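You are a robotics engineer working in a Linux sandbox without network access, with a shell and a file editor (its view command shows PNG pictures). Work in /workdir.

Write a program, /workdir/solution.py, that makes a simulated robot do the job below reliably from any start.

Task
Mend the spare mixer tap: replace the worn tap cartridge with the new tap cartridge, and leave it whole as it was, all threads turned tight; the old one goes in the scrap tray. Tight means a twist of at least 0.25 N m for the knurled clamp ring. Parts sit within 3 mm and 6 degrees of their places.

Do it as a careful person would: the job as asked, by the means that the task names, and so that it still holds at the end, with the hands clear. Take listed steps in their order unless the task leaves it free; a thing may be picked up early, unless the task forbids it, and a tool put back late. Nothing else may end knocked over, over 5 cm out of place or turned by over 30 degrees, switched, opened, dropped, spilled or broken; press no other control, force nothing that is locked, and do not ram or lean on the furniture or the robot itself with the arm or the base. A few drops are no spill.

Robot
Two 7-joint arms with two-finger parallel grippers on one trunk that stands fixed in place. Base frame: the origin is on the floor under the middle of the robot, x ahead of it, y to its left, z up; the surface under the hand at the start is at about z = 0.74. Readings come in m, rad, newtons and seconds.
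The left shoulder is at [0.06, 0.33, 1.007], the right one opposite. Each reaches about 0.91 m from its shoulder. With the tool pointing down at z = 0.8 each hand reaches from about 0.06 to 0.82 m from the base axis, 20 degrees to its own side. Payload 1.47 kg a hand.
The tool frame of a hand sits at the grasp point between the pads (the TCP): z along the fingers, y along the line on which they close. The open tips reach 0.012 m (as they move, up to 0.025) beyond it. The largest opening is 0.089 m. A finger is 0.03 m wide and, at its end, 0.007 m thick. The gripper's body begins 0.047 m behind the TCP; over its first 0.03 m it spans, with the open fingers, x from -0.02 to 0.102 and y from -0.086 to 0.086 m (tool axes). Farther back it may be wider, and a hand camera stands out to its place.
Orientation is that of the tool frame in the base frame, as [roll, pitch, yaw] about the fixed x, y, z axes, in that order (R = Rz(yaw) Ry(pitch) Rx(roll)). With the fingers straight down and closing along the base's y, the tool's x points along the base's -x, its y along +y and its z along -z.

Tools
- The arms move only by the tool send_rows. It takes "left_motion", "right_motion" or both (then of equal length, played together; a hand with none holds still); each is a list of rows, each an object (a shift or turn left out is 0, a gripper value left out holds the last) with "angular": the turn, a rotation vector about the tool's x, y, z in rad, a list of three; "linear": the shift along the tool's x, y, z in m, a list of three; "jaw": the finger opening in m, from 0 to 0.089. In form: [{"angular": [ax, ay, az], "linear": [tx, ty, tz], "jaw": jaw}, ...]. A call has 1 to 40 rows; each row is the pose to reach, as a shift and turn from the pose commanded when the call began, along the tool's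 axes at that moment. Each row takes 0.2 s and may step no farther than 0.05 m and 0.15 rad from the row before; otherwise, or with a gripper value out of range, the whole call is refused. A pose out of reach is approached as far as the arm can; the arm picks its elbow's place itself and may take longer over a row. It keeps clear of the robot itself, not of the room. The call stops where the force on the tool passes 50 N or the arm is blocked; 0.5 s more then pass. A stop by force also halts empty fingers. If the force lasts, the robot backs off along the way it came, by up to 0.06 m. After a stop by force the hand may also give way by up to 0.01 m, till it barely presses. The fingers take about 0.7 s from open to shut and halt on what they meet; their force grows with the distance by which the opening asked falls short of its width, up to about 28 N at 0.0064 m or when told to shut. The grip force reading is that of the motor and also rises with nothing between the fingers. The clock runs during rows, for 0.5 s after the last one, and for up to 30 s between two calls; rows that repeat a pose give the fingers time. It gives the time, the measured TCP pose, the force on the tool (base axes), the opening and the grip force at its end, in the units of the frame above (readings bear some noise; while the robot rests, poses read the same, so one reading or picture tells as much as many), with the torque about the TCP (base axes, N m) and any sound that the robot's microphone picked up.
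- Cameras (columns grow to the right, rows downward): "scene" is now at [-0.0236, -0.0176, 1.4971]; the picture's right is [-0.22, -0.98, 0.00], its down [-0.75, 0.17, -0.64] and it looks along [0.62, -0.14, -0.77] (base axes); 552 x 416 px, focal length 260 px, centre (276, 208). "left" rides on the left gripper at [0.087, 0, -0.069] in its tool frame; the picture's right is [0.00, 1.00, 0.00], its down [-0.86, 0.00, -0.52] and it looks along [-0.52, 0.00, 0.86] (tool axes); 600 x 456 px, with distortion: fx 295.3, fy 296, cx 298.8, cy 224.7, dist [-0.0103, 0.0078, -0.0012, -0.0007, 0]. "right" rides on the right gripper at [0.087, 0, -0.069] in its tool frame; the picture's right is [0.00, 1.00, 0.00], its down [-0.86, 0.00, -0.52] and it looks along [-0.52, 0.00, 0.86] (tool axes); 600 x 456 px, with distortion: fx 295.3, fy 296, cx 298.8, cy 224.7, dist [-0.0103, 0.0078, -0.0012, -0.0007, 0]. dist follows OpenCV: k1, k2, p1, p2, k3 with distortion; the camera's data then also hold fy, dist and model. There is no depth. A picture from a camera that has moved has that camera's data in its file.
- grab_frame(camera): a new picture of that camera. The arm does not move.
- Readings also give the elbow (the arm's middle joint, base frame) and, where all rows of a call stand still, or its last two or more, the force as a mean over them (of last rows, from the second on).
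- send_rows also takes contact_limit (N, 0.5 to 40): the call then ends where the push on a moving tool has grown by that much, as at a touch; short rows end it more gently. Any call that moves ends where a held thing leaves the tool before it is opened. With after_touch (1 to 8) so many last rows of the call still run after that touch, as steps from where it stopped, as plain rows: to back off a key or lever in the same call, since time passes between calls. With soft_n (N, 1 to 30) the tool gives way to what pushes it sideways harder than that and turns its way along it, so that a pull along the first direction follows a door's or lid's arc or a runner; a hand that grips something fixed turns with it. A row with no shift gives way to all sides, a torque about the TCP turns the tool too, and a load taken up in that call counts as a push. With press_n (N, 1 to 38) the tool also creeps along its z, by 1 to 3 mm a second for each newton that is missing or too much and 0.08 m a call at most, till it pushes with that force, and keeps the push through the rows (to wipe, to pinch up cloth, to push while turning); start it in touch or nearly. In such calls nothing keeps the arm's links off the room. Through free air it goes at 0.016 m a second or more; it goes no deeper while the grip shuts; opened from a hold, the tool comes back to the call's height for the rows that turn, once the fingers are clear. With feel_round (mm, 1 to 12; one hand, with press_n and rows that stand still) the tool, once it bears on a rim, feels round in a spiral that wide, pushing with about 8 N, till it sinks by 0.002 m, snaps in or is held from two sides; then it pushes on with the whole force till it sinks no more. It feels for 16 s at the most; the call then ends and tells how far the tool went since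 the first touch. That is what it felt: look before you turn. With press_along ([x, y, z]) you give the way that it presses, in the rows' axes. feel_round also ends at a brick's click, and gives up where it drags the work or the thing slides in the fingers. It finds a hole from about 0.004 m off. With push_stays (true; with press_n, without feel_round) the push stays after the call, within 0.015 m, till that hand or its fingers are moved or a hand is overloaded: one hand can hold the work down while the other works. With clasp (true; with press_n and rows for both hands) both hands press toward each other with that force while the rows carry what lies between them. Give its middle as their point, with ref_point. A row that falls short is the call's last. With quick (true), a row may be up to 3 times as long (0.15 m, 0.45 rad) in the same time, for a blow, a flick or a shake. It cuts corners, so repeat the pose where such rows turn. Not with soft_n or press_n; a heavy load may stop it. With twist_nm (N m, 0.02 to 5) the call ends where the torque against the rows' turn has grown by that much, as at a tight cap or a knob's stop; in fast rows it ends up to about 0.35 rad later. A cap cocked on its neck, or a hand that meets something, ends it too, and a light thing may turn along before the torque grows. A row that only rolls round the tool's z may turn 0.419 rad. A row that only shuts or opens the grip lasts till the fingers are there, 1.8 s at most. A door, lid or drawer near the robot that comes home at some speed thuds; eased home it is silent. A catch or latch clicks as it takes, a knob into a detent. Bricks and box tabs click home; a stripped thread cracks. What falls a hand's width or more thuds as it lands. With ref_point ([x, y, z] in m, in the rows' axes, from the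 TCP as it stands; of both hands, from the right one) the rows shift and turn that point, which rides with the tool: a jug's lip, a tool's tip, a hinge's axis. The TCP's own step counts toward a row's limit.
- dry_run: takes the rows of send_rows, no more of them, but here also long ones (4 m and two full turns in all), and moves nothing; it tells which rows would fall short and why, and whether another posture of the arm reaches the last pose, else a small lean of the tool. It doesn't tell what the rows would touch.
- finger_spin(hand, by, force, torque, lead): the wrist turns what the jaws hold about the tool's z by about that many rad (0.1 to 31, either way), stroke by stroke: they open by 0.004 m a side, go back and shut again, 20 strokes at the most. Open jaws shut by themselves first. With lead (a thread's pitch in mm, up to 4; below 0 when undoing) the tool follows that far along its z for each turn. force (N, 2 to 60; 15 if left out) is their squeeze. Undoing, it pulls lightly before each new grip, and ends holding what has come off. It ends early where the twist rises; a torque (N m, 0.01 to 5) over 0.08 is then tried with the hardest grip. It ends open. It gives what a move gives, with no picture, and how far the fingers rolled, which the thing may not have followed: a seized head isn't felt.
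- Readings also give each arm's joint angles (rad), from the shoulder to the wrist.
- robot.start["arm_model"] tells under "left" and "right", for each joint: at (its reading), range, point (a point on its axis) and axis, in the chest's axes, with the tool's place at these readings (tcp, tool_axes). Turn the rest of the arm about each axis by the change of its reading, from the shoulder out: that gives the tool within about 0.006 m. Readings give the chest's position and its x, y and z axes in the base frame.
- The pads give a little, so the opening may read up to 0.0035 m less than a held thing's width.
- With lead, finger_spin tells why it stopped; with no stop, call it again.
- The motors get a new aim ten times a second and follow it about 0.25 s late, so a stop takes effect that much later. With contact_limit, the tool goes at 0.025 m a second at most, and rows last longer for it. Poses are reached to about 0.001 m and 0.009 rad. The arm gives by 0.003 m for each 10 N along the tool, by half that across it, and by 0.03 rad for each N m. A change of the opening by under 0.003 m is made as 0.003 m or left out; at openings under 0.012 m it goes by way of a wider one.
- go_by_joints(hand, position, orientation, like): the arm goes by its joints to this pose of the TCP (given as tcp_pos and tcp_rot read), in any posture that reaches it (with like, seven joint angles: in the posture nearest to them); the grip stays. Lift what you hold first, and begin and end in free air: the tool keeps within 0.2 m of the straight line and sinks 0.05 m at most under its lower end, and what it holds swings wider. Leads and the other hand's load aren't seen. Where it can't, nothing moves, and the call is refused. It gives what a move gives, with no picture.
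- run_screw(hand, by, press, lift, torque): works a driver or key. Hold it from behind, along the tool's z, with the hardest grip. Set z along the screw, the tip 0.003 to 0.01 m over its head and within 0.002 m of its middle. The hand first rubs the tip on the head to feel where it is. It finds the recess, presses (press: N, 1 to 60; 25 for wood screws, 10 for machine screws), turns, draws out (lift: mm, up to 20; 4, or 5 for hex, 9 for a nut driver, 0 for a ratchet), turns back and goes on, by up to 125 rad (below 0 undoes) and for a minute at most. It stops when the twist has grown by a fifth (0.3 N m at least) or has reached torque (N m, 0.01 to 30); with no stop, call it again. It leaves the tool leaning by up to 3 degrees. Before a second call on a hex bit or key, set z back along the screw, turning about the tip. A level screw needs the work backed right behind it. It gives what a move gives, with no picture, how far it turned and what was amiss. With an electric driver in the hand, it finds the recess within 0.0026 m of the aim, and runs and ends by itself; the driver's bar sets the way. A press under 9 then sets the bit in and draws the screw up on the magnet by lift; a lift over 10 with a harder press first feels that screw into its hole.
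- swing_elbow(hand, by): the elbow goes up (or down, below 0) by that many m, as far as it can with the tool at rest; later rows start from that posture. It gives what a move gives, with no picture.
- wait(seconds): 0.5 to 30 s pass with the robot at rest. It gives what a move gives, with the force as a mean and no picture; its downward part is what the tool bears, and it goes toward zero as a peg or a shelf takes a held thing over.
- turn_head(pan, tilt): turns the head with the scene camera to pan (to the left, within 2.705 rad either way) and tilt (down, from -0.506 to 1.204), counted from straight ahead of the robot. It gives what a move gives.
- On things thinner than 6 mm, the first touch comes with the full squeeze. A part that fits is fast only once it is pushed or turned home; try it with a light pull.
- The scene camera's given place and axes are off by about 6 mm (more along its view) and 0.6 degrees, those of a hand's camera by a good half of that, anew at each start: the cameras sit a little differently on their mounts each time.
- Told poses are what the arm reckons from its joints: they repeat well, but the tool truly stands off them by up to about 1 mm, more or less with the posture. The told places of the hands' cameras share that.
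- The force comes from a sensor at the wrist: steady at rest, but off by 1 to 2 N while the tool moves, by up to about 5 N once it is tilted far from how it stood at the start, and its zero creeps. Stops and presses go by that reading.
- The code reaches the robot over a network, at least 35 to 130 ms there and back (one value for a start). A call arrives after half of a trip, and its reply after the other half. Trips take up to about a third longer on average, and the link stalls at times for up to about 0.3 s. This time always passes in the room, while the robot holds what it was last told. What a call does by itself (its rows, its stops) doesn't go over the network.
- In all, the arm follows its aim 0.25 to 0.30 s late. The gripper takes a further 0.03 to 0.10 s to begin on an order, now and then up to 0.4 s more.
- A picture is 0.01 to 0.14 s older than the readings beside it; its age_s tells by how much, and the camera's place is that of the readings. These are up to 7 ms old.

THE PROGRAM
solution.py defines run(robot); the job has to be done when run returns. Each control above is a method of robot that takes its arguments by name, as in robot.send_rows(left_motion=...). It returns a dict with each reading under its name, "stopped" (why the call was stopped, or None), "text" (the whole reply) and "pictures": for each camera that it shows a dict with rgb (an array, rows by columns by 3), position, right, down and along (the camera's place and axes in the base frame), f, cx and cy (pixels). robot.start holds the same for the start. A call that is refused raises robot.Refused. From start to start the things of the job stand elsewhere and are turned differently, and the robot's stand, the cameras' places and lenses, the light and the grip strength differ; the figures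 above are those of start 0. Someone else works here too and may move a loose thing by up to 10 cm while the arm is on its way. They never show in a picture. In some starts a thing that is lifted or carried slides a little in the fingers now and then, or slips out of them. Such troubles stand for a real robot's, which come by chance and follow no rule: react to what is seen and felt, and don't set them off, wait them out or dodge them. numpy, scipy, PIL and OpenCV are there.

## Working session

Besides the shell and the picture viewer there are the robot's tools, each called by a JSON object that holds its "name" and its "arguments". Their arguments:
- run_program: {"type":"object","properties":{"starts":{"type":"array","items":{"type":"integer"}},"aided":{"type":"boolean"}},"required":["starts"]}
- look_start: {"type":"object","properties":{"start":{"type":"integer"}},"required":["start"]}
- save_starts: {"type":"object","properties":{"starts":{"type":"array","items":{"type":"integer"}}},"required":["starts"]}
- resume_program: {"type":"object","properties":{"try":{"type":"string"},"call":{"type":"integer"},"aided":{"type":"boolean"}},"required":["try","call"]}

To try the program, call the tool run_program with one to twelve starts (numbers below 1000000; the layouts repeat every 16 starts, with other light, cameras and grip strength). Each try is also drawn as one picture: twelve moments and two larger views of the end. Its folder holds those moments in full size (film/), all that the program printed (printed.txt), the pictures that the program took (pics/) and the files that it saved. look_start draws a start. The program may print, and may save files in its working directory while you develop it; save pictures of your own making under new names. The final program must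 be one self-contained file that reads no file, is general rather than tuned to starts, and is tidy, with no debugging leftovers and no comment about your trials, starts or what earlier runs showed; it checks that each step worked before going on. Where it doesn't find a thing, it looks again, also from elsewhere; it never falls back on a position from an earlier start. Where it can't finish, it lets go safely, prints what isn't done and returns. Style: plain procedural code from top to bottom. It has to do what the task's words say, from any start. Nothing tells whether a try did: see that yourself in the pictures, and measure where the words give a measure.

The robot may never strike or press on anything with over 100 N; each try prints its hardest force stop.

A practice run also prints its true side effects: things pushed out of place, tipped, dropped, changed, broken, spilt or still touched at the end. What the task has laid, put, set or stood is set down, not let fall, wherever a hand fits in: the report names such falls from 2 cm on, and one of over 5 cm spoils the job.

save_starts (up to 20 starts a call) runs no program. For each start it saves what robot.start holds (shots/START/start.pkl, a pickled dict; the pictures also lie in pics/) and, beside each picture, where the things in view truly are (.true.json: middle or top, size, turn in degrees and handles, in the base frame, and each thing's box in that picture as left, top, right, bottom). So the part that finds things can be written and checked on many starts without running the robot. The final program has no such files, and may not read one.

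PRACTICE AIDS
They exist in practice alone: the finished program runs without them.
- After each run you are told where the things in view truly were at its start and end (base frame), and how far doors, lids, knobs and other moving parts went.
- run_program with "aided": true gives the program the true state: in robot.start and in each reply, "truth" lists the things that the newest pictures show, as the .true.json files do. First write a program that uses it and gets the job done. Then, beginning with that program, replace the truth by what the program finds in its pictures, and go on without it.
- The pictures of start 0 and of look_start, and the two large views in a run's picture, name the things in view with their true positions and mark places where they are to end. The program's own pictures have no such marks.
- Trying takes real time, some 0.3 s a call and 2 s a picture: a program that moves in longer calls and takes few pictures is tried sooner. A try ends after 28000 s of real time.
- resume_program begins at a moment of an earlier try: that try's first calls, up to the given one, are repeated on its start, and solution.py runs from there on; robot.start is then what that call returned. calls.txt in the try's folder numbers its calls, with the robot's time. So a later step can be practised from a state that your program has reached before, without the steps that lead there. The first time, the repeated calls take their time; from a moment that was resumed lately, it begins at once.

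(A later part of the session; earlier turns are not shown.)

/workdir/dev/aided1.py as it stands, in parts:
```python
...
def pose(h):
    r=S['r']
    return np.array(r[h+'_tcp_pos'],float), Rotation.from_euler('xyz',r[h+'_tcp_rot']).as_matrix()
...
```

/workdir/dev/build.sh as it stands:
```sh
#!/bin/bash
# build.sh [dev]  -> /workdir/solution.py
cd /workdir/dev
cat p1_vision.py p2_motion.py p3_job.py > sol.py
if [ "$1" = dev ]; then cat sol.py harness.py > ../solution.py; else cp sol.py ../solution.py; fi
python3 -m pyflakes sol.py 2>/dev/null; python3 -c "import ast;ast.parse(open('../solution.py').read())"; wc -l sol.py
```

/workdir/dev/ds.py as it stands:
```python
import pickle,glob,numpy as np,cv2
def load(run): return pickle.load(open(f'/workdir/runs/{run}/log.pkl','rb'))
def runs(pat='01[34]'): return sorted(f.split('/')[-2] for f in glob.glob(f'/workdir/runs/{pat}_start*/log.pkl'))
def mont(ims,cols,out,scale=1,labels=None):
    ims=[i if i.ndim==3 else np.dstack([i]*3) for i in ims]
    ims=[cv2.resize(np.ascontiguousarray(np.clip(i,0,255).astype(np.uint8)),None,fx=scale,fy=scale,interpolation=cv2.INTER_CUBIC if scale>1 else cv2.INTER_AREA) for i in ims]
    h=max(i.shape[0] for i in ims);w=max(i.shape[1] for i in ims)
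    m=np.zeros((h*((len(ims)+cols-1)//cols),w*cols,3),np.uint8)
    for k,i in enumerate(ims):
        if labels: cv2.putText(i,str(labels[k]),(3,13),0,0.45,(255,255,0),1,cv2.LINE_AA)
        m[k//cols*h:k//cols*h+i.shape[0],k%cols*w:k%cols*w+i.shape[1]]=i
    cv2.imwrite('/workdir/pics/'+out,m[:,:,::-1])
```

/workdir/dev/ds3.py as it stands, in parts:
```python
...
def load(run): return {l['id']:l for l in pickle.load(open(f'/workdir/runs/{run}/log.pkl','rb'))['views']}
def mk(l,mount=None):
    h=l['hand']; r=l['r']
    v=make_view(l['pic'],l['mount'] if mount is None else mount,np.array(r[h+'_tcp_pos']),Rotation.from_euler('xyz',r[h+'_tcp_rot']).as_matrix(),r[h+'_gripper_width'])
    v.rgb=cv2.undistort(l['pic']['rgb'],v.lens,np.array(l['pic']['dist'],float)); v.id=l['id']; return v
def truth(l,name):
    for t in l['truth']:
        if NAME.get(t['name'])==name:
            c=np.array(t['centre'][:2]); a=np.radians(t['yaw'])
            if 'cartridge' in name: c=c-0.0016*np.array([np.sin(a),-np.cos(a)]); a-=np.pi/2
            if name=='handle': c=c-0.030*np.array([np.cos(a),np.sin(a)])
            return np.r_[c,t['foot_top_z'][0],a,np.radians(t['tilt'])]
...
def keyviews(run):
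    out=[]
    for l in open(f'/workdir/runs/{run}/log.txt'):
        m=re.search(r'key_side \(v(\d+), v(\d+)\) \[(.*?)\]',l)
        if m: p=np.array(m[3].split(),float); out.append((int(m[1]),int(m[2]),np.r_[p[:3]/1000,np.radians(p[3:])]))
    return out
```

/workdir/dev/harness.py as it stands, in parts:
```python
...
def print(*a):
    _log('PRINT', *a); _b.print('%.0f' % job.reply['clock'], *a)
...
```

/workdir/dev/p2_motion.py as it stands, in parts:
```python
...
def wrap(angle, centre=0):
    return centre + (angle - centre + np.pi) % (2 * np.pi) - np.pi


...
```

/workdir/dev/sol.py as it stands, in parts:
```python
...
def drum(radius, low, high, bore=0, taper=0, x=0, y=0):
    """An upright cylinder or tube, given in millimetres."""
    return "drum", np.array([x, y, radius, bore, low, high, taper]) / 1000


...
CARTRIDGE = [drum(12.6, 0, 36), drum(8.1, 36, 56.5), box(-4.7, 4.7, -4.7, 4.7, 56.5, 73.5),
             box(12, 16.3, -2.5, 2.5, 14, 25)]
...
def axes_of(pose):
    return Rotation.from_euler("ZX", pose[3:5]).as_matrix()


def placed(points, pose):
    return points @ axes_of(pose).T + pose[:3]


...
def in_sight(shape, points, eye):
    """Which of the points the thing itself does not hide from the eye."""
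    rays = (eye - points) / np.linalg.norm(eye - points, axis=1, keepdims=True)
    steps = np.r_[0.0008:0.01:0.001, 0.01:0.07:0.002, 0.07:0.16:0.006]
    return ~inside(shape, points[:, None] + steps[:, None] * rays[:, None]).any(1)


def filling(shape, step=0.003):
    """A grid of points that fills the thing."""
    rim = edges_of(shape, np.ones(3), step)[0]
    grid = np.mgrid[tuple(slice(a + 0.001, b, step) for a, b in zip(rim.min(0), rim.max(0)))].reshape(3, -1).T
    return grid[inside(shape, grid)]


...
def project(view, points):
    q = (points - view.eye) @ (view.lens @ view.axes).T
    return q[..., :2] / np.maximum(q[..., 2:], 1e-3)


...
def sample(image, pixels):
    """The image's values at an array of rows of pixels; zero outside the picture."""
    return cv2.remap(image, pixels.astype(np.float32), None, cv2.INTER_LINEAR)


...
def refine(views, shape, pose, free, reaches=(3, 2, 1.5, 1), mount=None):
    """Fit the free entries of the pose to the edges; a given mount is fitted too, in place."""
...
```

```bash
cd /workdir; cat dev/p2_motion.py
```

```text
# ---------------------------------------------------------------- moving
# The pose of a tool is [x, y, z, yaw, tilt]: at yaw 0 its camera is on the robot's side, and a tilt raises it.

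SAFE = 0.97
job = SimpleNamespace()


class Setback(Exception):
    """A step went wrong in a way that another try may mend."""


def wrap(angle, centre=0):
    return centre + (angle - centre + np.pi) % (2 * np.pi) - np.pi


def tool_axes(tool):
    return Rotation.from_euler("ZY", tool[3:5]).as_matrix() * [-1, 1, -1]


def tool_pose(position, axes):
    return np.r_[position, np.arctan2(-axes[0, 1], axes[1, 1]), np.arctan2(axes[2, 0], -axes[2, 2])]


def at_height(tool, z):
    return np.r_[tool[:2], z, tool[3:]]


def middle_yaw(hand, tool):
    """The yaw at which the wrist is in the middle of its range."""
    return np.arctan2(tool[1] - hand.shoulder[1], tool[0] - hand.shoulder[0]) + hand.side * np.pi


def spare_reach(hand, tool):
    wrist = tool[:3] - 0.247 * tool_axes(tool)[:, 2] - hand.shoulder
    return 0.645 - np.hypot(wrist[2], np.hypot(wrist[0], wrist[1]) - 0.076)


def ease(hand, tool):
    """Positive if the arm can take the pose: the lesser of its spare reach and its wrist's spare turn."""
    return min(spare_reach(hand, tool), 0.05 * (2.75 - abs(wrap(tool[3] - middle_yaw(hand, tool)))))


def within_reach(tool):
    """The pose, drawn in toward the shoulder as far as need be."""
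    tool = np.array(tool)
    while spare_reach(job.hand, tool) < 0.006:
        tool[:2] += 0.002 * (job.hand.shoulder[:2] - tool[:2])
    return tool


def reading(name):
    return np.array(job.reply[f"{job.hand.name}_{name}"])


def measured():
    return reading("tcp_pos"), Rotation.from_euler("xyz", reading("tcp_rot")).as_matrix()


def here():
    """The measured pose, with the yaw counted on through the wrist's whole range."""
    tool = tool_pose(*measured())
    tool[3] = wrap(tool[3], middle_yaw(job.hand, tool) + job.hand.side * reading("joint angles")[6])
    return tool


def send(rows, **options):
    """Play rows; tells whether they ended at a touch."""
    job.reply = job.robot.send_rows(**{f"{job.hand.name}_motion": rows}, **options)
    stop = job.reply["stopped"] or ""
    if job.held and ("left the tool" in stop or reading("gripper_width") < 0.004):
        job.held, job.lost_at = None, reading("tcp_pos")
        raise Setback("it slipped out of the fingers")
    if "passed its limit" in stop or "blocked" in stop:
        raise Setback("the arm ran into something")
    return "as much as was asked" in stop


def move(goal, step=0.03, jaw=None, **options):
    """Go straight to a pose; tells whether a touch ended the move."""
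    goal = np.r_[goal[:3], wrap(goal[3], middle_yaw(job.hand, goal)), goal[4]]
    for _ in range(12):
        start, (position, axes) = here(), measured()
        count = int(max(np.linalg.norm(goal[:3] - start[:3]) / step, np.linalg.norm(goal[3:] - start[3:]) / 0.125)) + 1
        rows = [{"linear": (axes.T @ (tool[:3] - position)).tolist(),
                 "angular": Rotation.from_matrix(axes.T @ tool_axes(tool)).as_rotvec().tolist(),
                 **({} if jaw is None else {"jaw": jaw})} for tool in np.linspace(start, goal, count + 1)[1:25]]
        if send(rows, **options):
            return True
        if count == len(rows) and not job.reply["stopped"]:
            return False
    raise Setback("the arm cannot get there")


def creep(goal, step=0.005, limit=6):
    """Go to a pose among things, where no touch is expected."""
    if move(goal, step, contact_limit=limit):
        raise Setback("something was in the way")


def touch_down(goal):
    """Come down on something that is expected at about this pose; tells how much higher it was met."""
    if not move(at_height(goal, goal[2] + 0.012), 0.005, contact_limit=4):
        move(at_height(goal, goal[2] - 0.010), 0.002, contact_limit=3)
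    return here()[2] - goal[2]


def rise(z=SAFE):
    if here()[2] < z - 0.002:
        move(within_reach(at_height(here(), z)), 0.015)


def set_jaws(opening):
    send([{"jaw": opening}])
    return float(reading("gripper_width"))


def withdraw():
    rise()
    move(np.array([0.25, 0.36 * job.hand.side, 1.08, 0.3 * job.hand.side, 0]))


def use(hand):
    """Work with this hand from now on; the other one gets out of its way."""
    if hand is not job.hand:
        withdraw()
        job.hand = hand


# ---------------------------------------------------------------- looking

VOXELS = np.mgrid[0.3:0.9:0.005, -0.5:0.5:0.005, TABLE:TABLE + 0.275:0.01].transpose(3, 1, 2, 0)


def look():
    """Take a picture. Wherever it shows the bare table, the space in front of that is known to be free."""
    picture = job.robot.grab_frame(camera=job.hand.name)["pictures"][job.hand.name]
    view = make_view(picture, job.hand.mount, *measured(), float(reading("gripper_width")))
    bare = cv2.erode(view.colour["table"], np.ones((2, 2)))
    job.free |= np.logical_or.accumulate([sample(bare, project(view, level)) > 0.9 for level in VOXELS])
    return view


def look_at(spot, turn=QUARTER, z=SAFE, back=0.0):
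    """Look down at a spot, with the tool turned to the hand's own side and set back toward its camera."""
    yaw = job.hand.side * turn
    rise(min(z, SAFE))
    move(within_reach(np.array([spot[0] - back * np.cos(yaw), spot[1] - back * np.sin(yaw), z, yaw, 0])))
    return look()


def survey():
    """Bring both hands over the table, find the tap and choose the hand that is to work on it."""
    views = []
    for hand in sorted(job.hands, key=lambda hand: abs(job.reply[f"{hand.name}_tcp_pos"][1])):
        job.reply = job.robot.go_by_joints(hand=hand.name, position=[0.42, 0.17 * hand.side, 1.08],
                                           orientation=[np.pi, 0, np.pi], like=[0.3, -0.3, 0.1, 1.9, 0, 1.4, -2.7])
    for job.hand in job.hands:
        set_jaws(0.089)
        views.append(look())
    rests = [(TABLE, yaw, 0) for yaw in np.radians(np.arange(0, 180, 10))]
    for job.hand, ahead in ((job.hand, None), *product(job.hands, (0.52, 0.62))):
        if ahead:
            views = [look_at([ahead, 0.17 * job.hand.side], 0.3, 1.05)]
        found = [item for view in views for item in search(view, "tap", rests, [0.6, 0], 0.45, [0, 1, 3])]
        score, pose = max(found, key=lambda item: item[0], default=(0, None))
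        if score > 0.25:
            job.places["tap"], job.lost_at = pose, pose[:3] - [0.1, 0, 0]
            job.worker, job.hand = sorted(job.hands, key=lambda hand: -hand.side * pose[1])
            return use(job.worker)
    raise Setback("the tap is nowhere to be seen")


def calibrate(shape, stands):
    """Fit the tap and the camera's mount to views from several sides; gives the tap's pose and the views."""
    views = [look_at(job.places["tap"], *stand) for stand in stands]
    mount = job.hand.mount.copy()
    pose = refine(views, shape, job.places["tap"], [0, 1, 3], (6, 5, 4, 3, 2, 1.5, 1), mount)
    if edge_score(views, shape, pose) < 0.3:
        raise Setback("the views of the tap do not agree")
    job.hand.mount = mount
    return pose, views


def measure_tap():
    """Measure the tap, and tell its spout's end from the other by the handle's lever."""
    tap, views = calibrate(SHAPES["tap"], [(turn, SAFE, 0.037) for turn in (0.35, 3 * QUARTER, QUARTER)])
    tap[3] = max((tap[3], tap[3] + np.pi), key=lambda yaw: sum(
        likeness(view, "handle", np.r_[tap[:2], PARTS["handle"].seat, yaw, 0]) for view in views))
    job.places["tap"] = tap


def measure_axis():
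    """With the handle off, measure again on the cover and the stem, from as close as the parts are handled."""
    shape = (SHAPES["tap"] + raised(SHAPES["cover"], PARTS["cover"].seat - TABLE)
             + raised(CARTRIDGE[1:3], PARTS["worn cartridge"].seat - TABLE))
    set_jaws(0.089)
    stands = [(QUARTER, SAFE, 0.037), (QUARTER, 0.91, 0), (3 * QUARTER, 0.91, 0), (3 * QUARTER, SAFE, 0.037)]
    job.places["tap"] = calibrate(shape, stands)[0]


def unknowns(name):
    """The entries of a standing thing's pose that a picture can tell: a round part shows no yaw."""
    return [0, 1, 3] if name in ("handle", "tray") or "cartridge" in name else [0, 1]


def spot(name, view, centre, radius):
    """The thing's pose if the view shows it standing within the radius."""
    count, period = {"handle": (24, 4), "tray": (9, 1)}.get(name, (4, 1) if "cartridge" in name else (1, 4))
    yaws = job.places["tap"][3] + np.arange(count) * period * QUARTER / count
    found = search(view, name, [(TABLE, yaw, 0) for yaw in yaws], centre[:2], radius, unknowns(name))
    if name != "tray" and "tray" in job.places:
        rests = [(TABLE + 0.004, yaw, 0) for yaw in yaws]
        found += search(view, name, rests, job.places["tray"][:2], 0.045, unknowns(name), "yellow")
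    score, pose = max(found, key=lambda item: item[0], default=(0, None))
    return pose if score > 0.3 else None


def key_side(views, pose):
    """The standing cartridge's pose, turned to where its narrow white key shows."""
    key = filling(CARTRIDGE[3:], 0.001)
    key, body = key[key[:, 0] > 0.0135][::5], CARTRIDGE[:2] + [drum(8.5, 56, 76)]
    trials = [np.r_[pose[:3], yaw, 0] for yaw in np.radians(np.arange(0, 360, 5))]
    votes = 0
    for view in views:
        white = np.array([np.mean(in_sight(body, key, axes_of(trial).T @ (view.eye - pose[:3]))
                                  * sample(view.colour["silver"], project(view, placed(key, trial))[None]))
                          for trial in trials])
        votes += np.maximum(white - np.roll(white, 7) - np.roll(white, -7), 0)
    return trials[np.argmax(votes)]


def locate(name):
    """Find a loose thing: first where it was last known to be, then all over the table."""
    last = job.places.get(name, job.lost_at)[:2]
    sweep = sorted(product((0.4, 0.55, 0.7), (-0.2, 0, 0.2)), key=lambda xy: np.linalg.norm(xy - last))
    use(job.worker)
    for centre, turn in product([last, *sweep], (QUARTER, 3 * QUARTER)):
        view = look_at(centre, turn)
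        pose = spot(name, view, centre, 0.25)
        if pose is None:
            continue
        moved = np.linalg.norm(pose[:2] - last) > 0.005
        if moved or name == "new cartridge":
            views = [look_at(pose, turn) if moved else view, look_at(pose, 4 * QUARTER - turn)]
            pose = refine(views, SHAPES[name], pose, unknowns(name))
            if name == "new cartridge":
                pose = key_side(views, pose)
            if np.mean([likeness(view, name, pose) for view in views]) < 0.3:
                continue
        job.places[name] = pose
        return
    raise Setback(f"the {name} is nowhere to be seen")


def recheck(name):
    """From close above, see that the part is still there; the measured camera also tells its place better."""
    view, known = look(), job.places[name]
    found = search(view, name, [known[2:]], known[:2], 0.012, [0, 1], None)
    if not found or found[0][0] < 0.25 or np.linalg.norm(found[0][1][:2] - known[:2]) > 0.012:
        raise Setback("it is no longer where it was")
    if job.hand is job.worker:
        job.places[name] = refine([view], SHAPES[name], found[0][1], unknowns(name), (1.5, 1))


# ---------------------------------------------------------------- planning

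def obstacles(without):
    """A tree of points in all things but one, and in all space that no picture has shown to be free."""
    known = {name: placed(filling(BULKS[name]), pose) for name, pose in job.places.items()}
    gaps = cKDTree(np.vstack(list(known.values()))[:, :2]).query(VOXELS[0, ..., :2], distance_upper_bound=0.012)[0]
    others = [points for name, points in known.items() if name != without]
    return cKDTree(np.vstack([VOXELS[~job.free & np.isinf(gaps)], *others]), balanced_tree=False)


def gripper_points(opening):
    body = [box(-20, 20, -50, 50, -77, -47), box(20, 110, -45, 45, -110, -47), drum(50, -200, -77)]
    return np.vstack([edges_of(finger_blocks(opening), np.ones(3), 0.005)[0], filling(body, 0.02),
                      edges_of(body, np.ones(3), 0.015)[0]])


def room(tree, points, enough):
    """How far the points are from any obstacle, up to enough; of two that touch, the deeper one gets less."""
    gaps = np.minimum(tree.query(points, distance_upper_bound=enough)[0], enough)
    return gaps.min() + gaps.mean() - enough


def grasp_for(name, pose, turn, tilt=0.0, shift=0.0):
    """The tool's pose for gripping a part: turned from its yaw, tilted, and with the part off the pads' middle."""
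    part = PARTS[name]
    tool = np.r_[pose[:2], pose[2] + part.hold + 0.005 * abs(tilt), pose[3] + turn, tilt]
    tool[:3] -= tool_axes(tool) @ [shift - 0.028 * tilt, 0, tip_reach(part.width)]
    return tool


def carried(grasp, pose, target):
    """Where a tool that grips a part at its pose has to go to bring it to the target."""
    turn = axes_of(target) @ axes_of(pose).T
    return tool_pose(target[:3] + turn @ (grasp[:3] - pose[:3]), turn @ tool_axes(grasp))


def plan_grasp(name, target):
    """The best hand and grip for a part on the table, and whether they can take it straight to the target."""
    pose, tree, points = job.places[name], obstacles(name), gripper_points(PARTS[name].width + 0.014)
    turns = [0, np.pi] if name == "handle" else np.arange(0, 4, 1 if "cartridge" in name else 1 / 3) * QUARTER
    grips = [(0, 0), (-0.35, 0), (0.35, 0), (0, -0.012), (0, 0.012)]
    options = []
    for hand, turn, (tilt, shift) in product(job.hands, turns, grips):
        grasp = grasp_for(name, pose, turn, tilt, shift)
        direct = hand is job.worker and not tilt and ease(hand, carried(grasp, pose, target)) > 0.003
        merit = min(room(tree, points @ tool_axes(grasp).T + grasp[:3], 0.01), 2 * ease(hand, grasp))
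        merit += 0.004 * direct - 0.003 * abs(tilt) - 0.15 * abs(shift) + 0.0005 * np.cos(grasp[3] - hand.side * QUARTER)
        options.append((merit, hand, (turn, tilt, shift), direct))
    return max(options, key=lambda option: option[0])[1:]


def plan_parking(name, grasp, pose):
    """A free place near the tap for a part, within easy reach of this hand and of the working one."""
    tree, tap = obstacles(name), job.places["tap"]
    fingers = gripper_points(PARTS[name].width + 0.014) @ tool_axes(grasp).T
    outside = edges_of(SHAPES[name], np.ones(3), 0.01)[0]

    def merit(target):
        tool = carried(grasp, pose, target)
        reach = min(ease(job.hand, tool), spare_reach(job.worker, at_height(tool, SAFE) * [1, 1, 1, 1, 0]))
        space = min(room(tree, placed(outside, target), 0.04) / 2, room(tree, fingers + tool[:3], 0.02))
        return min(reach, space) - 0.02 * np.linalg.norm(target[:2] - tap[:2])

    spots = np.mgrid[0.35:tap[0] - 0.05:0.015, tap[1] - 0.24:tap[1] + 0.24:0.015].reshape(2, -1).T
    return max((np.r_[xy, TABLE, pose[3], 0] for xy in spots), key=merit)
```

```bash
cd /workdir; cat dev/p3_job.py; cat dev/harness.py; cat dev/ds3.py; cat dev/ed.py
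```

```text
# ---------------------------------------------------------------- handling

def seat_of(name):
    """The part's pose on the tap; the cartridge's key lies a quarter turn from the spout."""
    tap = job.places["tap"]
    return np.r_[tap[:2], PARTS[name].seat, tap[3] - QUARTER * ("cartridge" in name), 0]


def over_tap(name):
    """The grip on a part that sits on the tap: the jaws close across the spout's line."""
    spout = job.places["tap"][3]
    yaw = spout + np.pi * round((job.hand.side * QUARTER - spout) / np.pi)
    return grasp_for(name, seat_of(name), yaw - seat_of(name)[3])


def clasp(name):
    width = set_jaws(0)
    if abs(width - PARTS[name].width) > 0.003:
        raise Setback(f"the jaws closed to {width * 1000:.0f} mm")


def lift(name, pose, limit=10):
    """Lift a gripped part from its pose and note how it lies in the jaws, which have drawn it to their middle."""
    grasp, across = here(), measured()[1][:, 1]
    pose = pose - np.r_[across * (across @ (pose[:3] - grasp[:3])), 0, 0]
    if move(at_height(grasp, grasp[2] + 0.035), 0.003, contact_limit=limit):
        move(grasp, 0.003, contact_limit=limit)
        raise Setback("it is caught on something")
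    job.places.pop(name, None)
    job.held = SimpleNamespace(name=name, grasp=grasp, pose=pose)


def tool_at(target):
    return carried(job.held.grasp, job.held.pose, target)


def release():
    name, job.held = job.held.name, None
    set_jaws(PARTS[name].width + 0.014)


def carry_over(target):
    """Lift the held part clear of the tap and bring it over the target."""
    foot = 0.868 if "cartridge" in job.held.name else 0.908
    z = tool_at(at_height(target, foot))[2]
    rise(z)
    move(within_reach(at_height(tool_at(target), z)))


def set_down(target):
    """Stand the held part at the target below it."""
    name = job.held.name
    height = touch_down(tool_at(target))
    if abs(height) > 0.009:
        raise Setback("it did not come to rest where it should")
    job.places[name] = target
    release()
    creep(at_height(here(), here()[2] + 0.03))


def park():
    target = plan_parking(job.held.name, job.held.grasp, job.held.pose)
    carry_over(target)
    set_down(target)


def pick(name, target):
    """Take a part from the table, by way of a better place if it cannot be taken to the target from where it is."""
    for _ in range(3):
        locate(name)
        hand, grip, direct = plan_grasp(name, target)
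        use(hand)
        grasp = grasp_for(name, job.places[name], *grip)
        move(within_reach(at_height(grasp, SAFE)), jaw=PARTS[name].width + 0.014)
        creep(within_reach(at_height(grasp, grasp[2] + 0.05)))
        recheck(name)
        grasp = grasp_for(name, job.places[name], *grip)
        creep(at_height(grasp, grasp[2] + 0.035))
        if move(grasp, 0.004, contact_limit=4) and here()[2] > grasp[2] + 0.003:
            raise Setback("something was in the way")
        clasp(name)
        pose = job.places[name]
        if "cartridge" in name:
            pose[3] = here()[3] - grip[0]
        if direct:
            pose = refine([look()], SHAPES[name], pose, unknowns(name) if name == "handle" else [0, 1], (4, 3, 2, 1.5, 1))
        lift(name, pose)
        if direct:
            return
        park()
    raise Setback("no grip takes it to its place")


def feel_top(name, press=0):
    """How much higher than at first the part stands on the tap; well below zero if it is not there."""
    part = PARTS[name]
    use(job.worker)
    tool = at_height(over_tap(name), part.top + tip_reach(part.span))
    rise(0.935)
    move(within_reach(at_height(tool, max(here()[2], 0.935))), jaw=part.span)
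    set_jaws(part.span)
    move(at_height(tool, 0.935))
    touch_down(tool)
    if press:
        send([{}] * 10, press_n=press)
    excess = here()[2] - tool[2]
    rise(0.935)
    if abs(excess) < 0.0025:
        job.first_felt.setdefault(part.top, excess)
    return excess - job.first_felt.get(part.top, 0)


def unscrew():
    """Undo the gripped clamp ring in long strokes of the wrist, until a light pull lifts it."""
    tool, width = over_tap("clamp ring"), PARTS["clamp ring"].width
    job.reply = job.robot.finger_spin(hand=job.hand.name, by=-1, force=60, lead=-1.5)
    turned, middle = 1, middle_yaw(job.hand, tool)
    for _ in range(8):
        set_jaws(width + 0.014)
        move(np.r_[tool[:2], tool[2] + min(turned, 19) * 0.0015 / (2 * np.pi), middle - 2.45, 0])
        clasp("clamp ring")
        turned += 4.9
        move(np.r_[tool[:2], tool[2] + min(turned, 19) * 0.0015 / (2 * np.pi), middle + 2.45, 0])
        if turned > 20:
            if not move(at_height(here(), here()[2] + 0.012), 0.002, contact_limit=8):
                return move(at_height(tool, here()[2]))
    raise Setback("it does not come off its thread")


def lift_off(name, excess):
    """Take a part off the tap."""
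    grasp, pose = over_tap(name), seat_of(name)
    if excess > 0.002:
        grasp[2] += excess
        pose[2] += excess
    set_jaws(PARTS[name].width + 0.014)
    move(grasp, 0.004, contact_limit=5)
    clasp(name)
    if name == "clamp ring":
        unscrew()
        pose[2] += here()[2] - grasp[2]
    lift(name, pose, 35 if name == "cover" else 15)


def in_tray():
    tray = job.places["tray"]
    return np.abs(axes_of(tray).T @ (job.places["worn cartridge"] - tray)[:3]).max() < 0.032


def scrap():
    """Stand the held cartridge in the tray, following the tray if it has been moved."""
    for _ in range(3):
        tray = job.places["tray"]
        target = np.r_[tray[:2], TABLE + 0.004, job.held.pose[3], 0]
        carry_over(target)
        seen = spot("tray", look(), tray, 0.2)
        if seen is None:
            return park()
        job.places["tray"] = seen
        if np.linalg.norm(seen[:2] - tray[:2]) < 0.008:
            return set_down(target)
    raise Setback("the tray does not stay in its place")


def tighten():
    """Screw the clamp ring down until the twist is well over what counts as tight."""
    tool = over_tap("clamp ring")
    set_jaws(PARTS["clamp ring"].width + 0.014)
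    move(at_height(tool, tool[2] + 0.0045), 0.004, contact_limit=5)
    for _ in range(5):
        job.reply = job.robot.finger_spin(hand=job.hand.name, by=26, force=25, lead=1.5, torque=0.38)
        if "rose to the torque" in (job.reply["stopped"] or ""):
            return
    raise Setback("it does not get tight")


def insert(name):
    """Lower the held part onto the tap, feeling for the way in if it lands on an edge."""
    seat = seat_of(name)
    carry_over(seat)
    tool = tool_at(at_height(seat, seat[2] + {"clamp ring": 0.0045, "cover": 0.0015}.get(name, 0)))
    move(at_height(tool, here()[2]))
    if touch_down(tool) > 0.003:
        send([{}] * 5, press_n=10, feel_round=3)
        if here()[2] - tool[2] > 0.012:
            raise Setback("it does not go on")
    release()


# ---------------------------------------------------------------- the job

def take_off(name):
    if name not in job.places:
        excess = feel_top(name)
        if excess > -0.003:
            lift_off(name, excess)
            scrap() if name == "worn cartridge" else park()
    locate(name)
    if name == "worn cartridge":
        locate("tray")
        if not in_tray():
            pick(name, at_height(job.places["tray"], TABLE + 0.004))
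            scrap()
            raise Setback("it has to be seen in the tray")


def put_on(name):
    if name not in job.places:
        excess = feel_top(name)
        if excess > (0.0025 if name == "cover" else 0.001):
            lift_off(name, excess)
            park()
        elif excess < -0.003:
            locate(name)
    if name in job.places:
        pick(name, seat_of(name))
        insert(name)
    if name == "clamp ring":
        tighten()
    excess = feel_top(name, 12 if name != "cover" else 36 if job.retrying else 28)
    if abs(excess) > 0.001:
        job.lost_at = here()
        raise Setback(f"it stands {excess * 1000:.1f} mm off its height")


def let_go():
    """After a setback: put down what is still held, and get the hand up."""
    if job.held:
        park()
    elif reading("grip_force") > 5:
        set_jaws(min(float(reading("gripper_width")) + 0.014, 0.089))
    rise()


def persist(step, *arguments):
    """Do a step, trying again after each setback."""
    job.retrying = False
    for _ in range(5):
        try:
            if job.retrying:
                let_go()
            return step(*arguments)
        except (Setback, job.robot.Refused) as setback:
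            print(f"{step.__name__} {' '.join(arguments)}: {setback}")
            job.retrying = True
    raise Setback(f"{step.__name__} {' '.join(arguments)}")


def run(robot):
    job.robot, job.reply, job.places, job.first_felt, job.held = robot, robot.start, {}, {}, None
    job.free = np.zeros(VOXELS.shape[:-1], bool)
    chest, chest_axes = np.array(robot.start["chest position"]), np.array(robot.start["chest axes"])
    job.hands = [SimpleNamespace(name=name, side=side, mount=np.zeros(6),
                                 shoulder=chest + robot.start["arm_model"][name]["point"][0] @ chest_axes)
                 for name, side in (("left", 1), ("right", -1))]
    job.hand = job.hands[0]
    try:
        persist(survey)
        persist(measure_tap)
        persist(locate, "tray")
        persist(locate, "new cartridge")
        persist(take_off, "handle")
        persist(measure_axis)
        for name in ("cover", "stop ring", "clamp ring", "washer", "worn cartridge"):
            persist(take_off, name)
        for name in ("new cartridge", "washer", "clamp ring", "stop ring", "cover", "handle"):
            persist(put_on, name)
        print("The tap is mended.")
    except Setback as failure:
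        print("Not done:", failure)
        let_go()
    withdraw()


# ---- dev harness
import builtins as _b, pickle as _pk, time as _t, traceback as _tb
_LOG = open('log.txt', 'w', buffering=1)
_S = {'truth': {}, 'n': 0, 'pic': 0, 'views': []}
_NAME = {'tap handle': 'handle', 'tap cover': 'cover', 'heat stop ring': 'stop ring', 'knurled clamp ring': 'clamp ring', 'slip washer': 'washer', 'worn tap cartridge': 'worn cartridge', 'new tap cartridge': 'new cartridge', 'scrap tray': 'tray'}
def _f(a):
    if isinstance(a, np.ndarray) and a.ndim == 1 and a.size == 5: return '[%.1f %.1f %.1f %.0f %.0f]' % (*(a[:3] * 1000), *np.degrees(a[3:]))
    if isinstance(a, np.ndarray) and a.size < 9: return str(np.round(a, 4).tolist())
    if isinstance(a, (float, np.floating)): return '%.4f' % a
    if isinstance(a, SimpleNamespace): return getattr(a, 'name', 'v%s' % getattr(a, 'id', ''))
    if isinstance(a, (list, tuple)): return '(' + ', '.join(_f(x) for x in a[:4]) + ')' if not (a and isinstance(a[0], tuple) and isinstance(a[0][0], str)) else 'shape'
    return str(a)[:40]
def _log(*a): _b.print('%.0f #%d' % (getattr(job, 'reply', {}).get('clock', 0), _S['n']), *a, file=_LOG)
def print(*a):
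    _log('PRINT', *a); _b.print('%.0f' % job.reply['clock'], *a)
def _true(name):
    t = _S['truth'].get(name)
    if t is None: return None
    c = np.array(t['centre'][:2]); a = np.radians(t['yaw'])
    if t['tilt'] < 20:
        if 'cartridge' in name: c = c - 0.0016 * np.array([np.sin(a), -np.cos(a)]); a -= np.pi / 2
        if name == 'handle': c = c - 0.030 * np.array([np.cos(a), np.sin(a)])
    return np.r_[c, t['foot_top_z'][0], a, np.radians(t['tilt'])]
class _Proxy:
    def __init__(s, robot): s._r = robot; s.start = robot.start; s.Refused = robot.Refused
    def __getattr__(s, k):
        def call(**kw):
            r = getattr(s._r, k)(**kw); _S['n'] += 1
            if k == 'grab_frame':
                _S['truth'] = {_NAME[t['name']]: t for t in r.get('truth', []) if t['name'] in _NAME}
                _S['pic'] += 1
                _S['views'].append({'id': _S['pic'], 'call': _S['n'], 'hand': job.hand.name, 'mount': job.hand.mount.copy(), 'truth': r.get('truth', []), 'pic': r['pictures'][kw['camera']], 'places': {n: p.copy() for n, p in job.places.items()}, 'r': {a: b for a, b in job.reply.items() if a not in ('pictures', 'truth', 'arm_model')}})
                return r
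            extra = [l[:170] for l in r['text'].split('\n') if not l.startswith(('clock', 'left_', 'right_', 'chest', 'head', 'left joints', 'right joints', 'stops so', 'strokes')) and 'as much as was asked' not in l]
            if extra: _log('   >>', ' | '.join(extra))
            if any(o in kw for o in ('press_n', 'feel_round')): _log('   press', {a: b for a, b in kw.items() if 'motion' not in a}, r[job.hand.name + '_tcp_pos'], r[job.hand.name + '_ft_force'])
            return r
        return call
_depth = [0]
def _wrap(name, after=None):
    fn = globals()[name]
    def w(*a, **k):
        t0 = _t.process_time(); _depth[0] += 1
        try: out = fn(*a, **k)
        finally: _depth[0] -= 1
        dt = _t.process_time() - t0
        _log(' ' * _depth[0] + name, *[_f(x) for x in a], '->', _f(out), after(a, k, out) if after else '', '(%.1fs)' % dt if dt > 1.5 else '')
        return out
    w.__name__ = name; globals()[name] = w
def _err(name, pose):
    t = _true(name)
    return '' if t is None or pose is None else 'ERR ' + _f(np.r_[pose[:3] - t[:3], wrap(pose[3] - t[3]), t[4]])
_mv = make_view
def make_view(*a):
    v = _mv(*a); v.id = _S['pic']; return v
_search = search
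def search(view, name, *a):
    out = _search(view, name, *a); _log('      search', name, 'v%d' % view.id, [(round(float(s), 2), _f(p)) for s, p in out[:1]], [round(float(s), 2) for s, p in out[1:] if np.linalg.norm(p[:2] - out[0][1][:2]) > 0.03][:1]); return out
_move = move
def move(goal, *a, **k):
    out = _move(goal, *a, **k); d = here() - goal; d[3] = wrap(d[3])
    _log('        move', _f(np.array(goal)), k.get('contact_limit', ''), 'touch' if out else '', 'off', _f(d), 'F', reading('ft_force').tolist(), 'w', reading('gripper_width')); return out
for _n in ('feel_top', 'touch_down', 'plan_grasp', 'plan_parking', 'key_side', 'take_off', 'put_on', 'tighten', 'unscrew'): _wrap(_n)
_wrap('calibrate', lambda a, k, o: 'mount %s score %.2f' % (np.round(job.hand.mount * 1000, 1), edge_score(o[1], a[0], o[0])))
_wrap('locate', lambda a, k, o: _f(job.places[a[0]]) + _err(a[0], job.places[a[0]]))
_wrap('recheck', lambda a, k, o: 'v%d ' % _S['pic'] + _f(job.places[a[0]]) + _err(a[0], job.places[a[0]]))
_wrap('lift', lambda a, k, o: 'offset %s' % np.round(tool_axes(job.held.grasp).T @ (a[1][:3] - job.held.grasp[:3]) * 1000, 1))
_run = run
def run(robot):
    try: _run(_Proxy(robot))
    except Exception: _log(_tb.format_exc()); _b.print(_tb.format_exc()[-600:])
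    _pk.dump({'views': _S['views'], 'free': np.packbits(job.free)}, open('log.pkl', 'wb'))
import pickle,glob,re,sys,numpy as np,cv2
from ds import mont
import sol as V
from sol import *
NAME={'tap handle':'handle','tap cover':'cover','heat stop ring':'stop ring','knurled clamp ring':'clamp ring','slip washer':'washer','worn tap cartridge':'worn cartridge','new tap cartridge':'new cartridge','scrap tray':'tray'}
def load(run): return {l['id']:l for l in pickle.load(open(f'/workdir/runs/{run}/log.pkl','rb'))['views']}
def mk(l,mount=None):
    h=l['hand']; r=l['r']
    v=make_view(l['pic'],l['mount'] if mount is None else mount,np.array(r[h+'_tcp_pos']),Rotation.from_euler('xyz',r[h+'_tcp_rot']).as_matrix(),r[h+'_gripper_width'])
    v.rgb=cv2.undistort(l['pic']['rgb'],v.lens,np.array(l['pic']['dist'],float)); v.id=l['id']; return v
def truth(l,name):
    for t in l['truth']:
        if NAME.get(t['name'])==name:
            c=np.array(t['centre'][:2]); a=np.radians(t['yaw'])
            if 'cartridge' in name: c=c-0.0016*np.array([np.sin(a),-np.cos(a)]); a-=np.pi/2
            if name=='handle': c=c-0.030*np.array([np.cos(a),np.sin(a)])
            return np.r_[c,t['foot_top_z'][0],a,np.radians(t['tilt'])]
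def draw(v,shape,pose,half=50,size=240,dots=True):
    scale=size/half/2
    m=nearest_edges(v,shape,pose,1); uv=outline(v,shape,pose)[1]; c=np.round((uv.max(0)+uv.min(0))/2).astype(int)
    im=cv2.warpAffine(v.rgb,np.array([[-scale,0,(c[0]+half)*scale],[0,-scale,(c[1]+half)*scale]],float),(size,size),flags=cv2.INTER_CUBIC)
    im=(255*(im/255.)**0.7).astype(np.uint8)
    if dots:
        for p,s in zip(uv,m.merit): cv2.circle(im,tuple(np.round((c+half-p)*scale).astype(int).tolist()),1,(0,255,255) if s>0.25 else (255,0,255),-1)
    return im
def keyviews(run):
    out=[]
    for l in open(f'/workdir/runs/{run}/log.txt'):
        m=re.search(r'key_side \(v(\d+), v(\d+)\) \[(.*?)\]',l)
        if m: p=np.array(m[3].split(),float); out.append((int(m[1]),int(m[2]),np.r_[p[:3]/1000,np.radians(p[3:])]))
    return out
class F:
    def __init__(s,p): s.p=p; s.s=open(p).read()
    def rep(s,a,b):
        assert s.s.count(a)==1,(s.s.count(a),a); s.s=s.s.replace(a,b); return s
    def between(s,a,b,new):
        i=s.s.index(a); j=s.s.index(b,i) if b else len(s.s); s.s=s.s[:i]+new+s.s[j:]; return s
    def save(s): open(s.p,'w').write(s.s)
```

```bash
cd /workdir; ls runs | tr '\n' ' '; cat dev/ds.py | head -60; grep -v "  move \|search " runs/016_start29/log.txt | tail -50 | cut -c1-220
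```

```text
002_start0 003_start0 004_start0 005_start0 006_start0 007_start0 008_start0 009_start0 010_start0 011_start0 012_start0 013_start0 013_start1 013_start2 013_start3 013_start4 013_start6 014_start10 014_start12 014_start14 014_start15 014_start16 014_start17 014_start18 014_start19 014_start20 014_start22 014_start24 014_start8 015_start32 015_start5 015_start7 015_start9 016_start21 016_start23 016_start25 016_start27 016_start29 016_start33 016_start34 016_start35 016_start36 016_start38 016_start40 016_start42 import pickle,glob,numpy as np,cv2
def load(run): return pickle.load(open(f'/workdir/runs/{run}/log.pkl','rb'))
def runs(pat='01[34]'): return sorted(f.split('/')[-2] for f in glob.glob(f'/workdir/runs/{pat}_start*/log.pkl'))
def mont(ims,cols,out,scale=1,labels=None):
    ims=[i if i.ndim==3 else np.dstack([i]*3) for i in ims]
    ims=[cv2.resize(np.ascontiguousarray(np.clip(i,0,255).astype(np.uint8)),None,fx=scale,fy=scale,interpolation=cv2.INTER_CUBIC if scale>1 else cv2.INTER_AREA) for i in ims]
    h=max(i.shape[0] for i in ims);w=max(i.shape[1] for i in ims)
    m=np.zeros((h*((len(ims)+cols-1)//cols),w*cols,3),np.uint8)
    for k,i in enumerate(ims):
        if labels: cv2.putText(i,str(labels[k]),(3,13),0,0.45,(255,255,0),1,cv2.LINE_AA)
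        m[k//cols*h:k//cols*h+i.shape[0],k%cols*w:k%cols*w+i.shape[1]]=i
    cv2.imwrite('/workdir/pics/'+out,m[:,:,::-1])
33 #15 calibrate shape ((0.3500, 0.9700, 0.0370), (4.7124, 0.9700, 0.0370), (1.5708, 0.9700, 0.0370)) -> ([600.8 -29.6 740.0 90 0], (v3, v4, v5)) mount [ -0.1  -4.5   0.9 -12.2   5.3   0.1] score 0.50 
44 #22 locate tray -> None [480.5 -35.8 740.0 346 0]ERR [1.5 5.2 0.0 -0 0] (1.7s)
108 #51  key_side (v17, v18) [635.3 -154.6 740.0 361 0] -> 6.2966  
108 #51 locate new cartridge -> None [635.3 -154.6 740.0 361 0]ERR [0.9 -0.5 0.0 -2 0] (4.4s)
115 #56   touch_down [600.8 -29.6 926.0 -90 0] -> 0.0001  
116 #57  feel_top handle -> 0.0000  
124 #61  lift handle [600.8 -29.6 874.0 270 0] 15 -> None offset [ 0.9  0.4 28.6] 
124 #61  plan_parking handle [600.4 -30.4 902.6 -90 -0] [600.5 -29.6 874.0 270 0] -> [500.0 -149.6 740.0 270 0]  
126 #63    >> stopped in row 24 (right hand): the held thing left the tool; the commanded pose is now the measured one
132 #63 PRINT take_off handle: it slipped out of the fingers
142 #69   touch_down [600.8 -29.6 926.0 -90 0] -> -0.0102  
143 #70  feel_top handle -> -0.0103  
155 #78  locate handle -> None [502.4 -142.5 740.0 278 0]ERR [1.6 0.8 0.0 0 0] (2.3s)
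155 #78 take_off handle -> None  (2.3s)
174 #90 calibrate shape ((1.5708, 0.9700, 0.0370), (1.5708, 0.9100, 0), (4.7124, 0.9100, 0), (4.7124, 0.9700, 0.0370)) -> ([600.9 -29.5 740.0 270 0], (v22, v23, v24, v25)) mount [ 1.2 -2.3  1.9 -3.9  0.5 -0.8] score 0.52
188 #96   touch_down [600.9 -29.5 898.7 -90 0] -> -0.0001  
189 #97  feel_top cover -> 0.0000  
196 #101    >> heard: pop
199 #101  lift cover [600.9 -29.5 835.0 270 0] 35 -> None offset [-0.8  0.8 35.7] 
199 #101  plan_parking cover [600.1 -28.7 870.7 -90 0] [599.9 -29.5 835.0 270 0] -> [500.0 75.5 740.0 270 0]  
201 #103    >> stopped in row 4 (right hand): the held thing left the tool; the commanded pose is now the measured one
202 #103 PRINT take_off cover: it slipped out of the fingers
209 #109   touch_down [600.9 -29.5 898.7 -90 0] -> 0.0150  
210 #110  feel_top cover -> 0.0151  
216 #113 PRINT take_off cover: the jaws closed to 0 mm
223 #119   touch_down [600.9 -29.5 898.7 -90 0] -> 0.0179  
224 #120  feel_top cover -> 0.0180  
229 #123 PRINT take_off cover: the jaws closed to 11 mm
237 #129   touch_down [600.9 -29.5 898.7 -90 0] -> 0.0177  
238 #130  feel_top cover -> 0.0178  
244 #133 PRINT take_off cover: the jaws closed to 10 mm
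252 #139   touch_down [600.9 -29.5 898.7 -90 0] -> 0.0178  
253 #140  feel_top cover -> 0.0179  
258 #143 PRINT take_off cover: the jaws closed to 10 mm
258 #143 PRINT Not done: take_off cover
```

```bash
cd /workdir/dev; ./build.sh dev; cat > t10.py <<'E'
from ds3 import *
import time
def ks(views, pose):
    key = filling(CARTRIDGE[3:], 0.001)
    key, body = key[key[:, 0] > 0.0135][::5], CARTRIDGE[:2] + [drum(8.5, 56, 76)]
    trials = [np.r_[pose[:3], yaw, 0] for yaw in np.radians(np.arange(0, 360, 5))]
    votes = 0
    for view in views:
        white = np.array([np.mean(in_sight(body, key, axes_of(trial).T @ (view.eye - pose[:3]))
                                  * sample(view.colour["silver"], project(view, placed(key, trial))[None]))
                          for trial in trials])
        votes += np.maximum(white - np.roll(white, 7) - np.roll(white, -7), 0)
    sm=sum(np.roll(votes,k)*(4-abs(k)) for k in range(-3,4))/16
    return trials[np.argmax(sm)],sm
for run in sorted(glob.glob('/workdir/runs/01[56]_*')):
    run=run.split('/')[-1]; L=load(run)
    for a,b,p in keyviews(run):
        vs=[mk(L[a]),mk(L[b])]; t=truth(L[b],'new cartridge')
        if t is None: continue
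        q,sm=ks(vs,p); q2=refine(vs,CARTRIDGE,q,[0,1,3],(1.5,1,1))
        k=sm.argmax(); other=np.roll(sm,-k)[9:-8].max()
        print(run,a,b,'vote %.2f other %.2f'%(sm.max(),other),'err %.0f  refined %.0f'%(np.degrees(wrap(q[3]-t[3])),np.degrees(wrap(q2[3]-t[3]))),'trueyaw %.0f'%np.degrees(wrap(t[3])))
E
python3 t10.py
```

```text
953 sol.py
015_start32 10 11 vote 0.61 other 0.00 err 3  refined -1 trueyaw -63
015_start32 25 26 vote 0.46 other 0.00 err 8  refined -1 trueyaw -63
015_start5 11 12 vote 1.01 other 0.00 err -7  refined -3 trueyaw 167
015_start5 27 28 vote 0.98 other 0.00 err -7  refined -3 trueyaw 167
015_start5 31 32 vote 0.65 other 0.13 err -17  refined -4 trueyaw 167
015_start5 35 36 vote 0.97 other 0.00 err -7  refined -5 trueyaw 167
015_start5 40 41 vote 0.73 other 0.00 err 1  refined -1 trueyaw 149
015_start5 44 45 vote 0.62 other 0.00 err 1  refined -1 trueyaw 149
015_start7 11 12 vote 0.82 other 0.13 err -8  refined -5 trueyaw 173
015_start7 26 27 vote 1.03 other 0.01 err 2  refined 1 trueyaw 173
015_start9 13 14 vote 0.24 other 0.00 err 0  refined -1 trueyaw -95
015_start9 28 29 vote 0.13 other 0.00 err 0  refined -0 trueyaw -95
015_start9 32 33 vote 0.15 other 0.00 err 0  refined -1 trueyaw -95
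015_start9 36 37 vote 0.17 other 0.00 err 0  refined -0 trueyaw -95
015_start9 41 42 vote 0.25 other 0.00 err 0  refined -0 trueyaw -95
016_start21 11 12 vote 0.89 other 0.00 err -7  refined -4 trueyaw 167
016_start21 25 26 vote 0.72 other 0.15 err 3  refined -2 trueyaw 167
016_start21 28 29 vote 0.84 other 0.00 err 14  refined 14 trueyaw 156
016_start23 11 12 vote 0.90 other 0.00 err -8  refined -4 trueyaw 173
016_start23 25 26 vote 0.82 other 0.11 err 7  refined 3 trueyaw 173
016_start25 13 14 vote 0.26 other 0.00 err 0  refined -1 trueyaw -95
016_start25 27 28 vote 0.28 other 0.00 err 0  refined -0 trueyaw -95
016_start27 13 14 vote 0.01 other 0.00 err 12  refined -2 trueyaw -62
016_start27 27 28 vote 0.00 other 0.00 err 7  refined -6 trueyaw -62
016_start27 30 31 vote 0.46 other 0.00 err 4  refined -2 trueyaw -69
016_start29 17 18 vote 0.59 other 0.03 err -8  refined -2 trueyaw 3
016_start33 10 11 vote 0.63 other 0.00 err 5  refined -0 trueyaw 120
016_start33 24 25 vote 0.63 other 0.00 err 5  refined -3 trueyaw 120
016_start33 28 29 vote 0.72 other 0.02 err 6  refined 4 trueyaw -1
016_start34 10 11 vote 0.77 other 0.02 err -9  refined -6 trueyaw 4
016_start34 24 25 vote 0.74 other 0.02 err -14  refined -3 trueyaw 4
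016_start35 11 12 vote 0.15 other 0.00 err -7  refined -1 trueyaw 57
016_start35 25 26 vote 0.65 other 0.00 err -7  refined 0 trueyaw 57
016_start35 29 30 vote 0.32 other 0.00 err -6  refined -1 trueyaw 1
016_start36 10 11 vote 0.74 other 0.00 err -16  refined -17 trueyaw -134
016_start36 24 25 vote 0.71 other 0.00 err -11  refined -4 trueyaw -134
016_start38 12 13 vote 0.74 other 0.00 err -14  refined -3 trueyaw 14
016_start38 28 29 vote 0.69 other 0.02 err -19  refined -9 trueyaw 14
016_start40 11 12 vote 0.60 other 0.01 err 13  refined 15 trueyaw 167
016_start40 25 26 vote 0.72 other 0.00 err 13  refined 6 trueyaw 167
016_start42 11 12 vote 0.68 other 0.00 err -8  refined -4 trueyaw 58
016_start42 25 26 vote 0.69 other 0.00 err -8  refined 1 trueyaw 58
```

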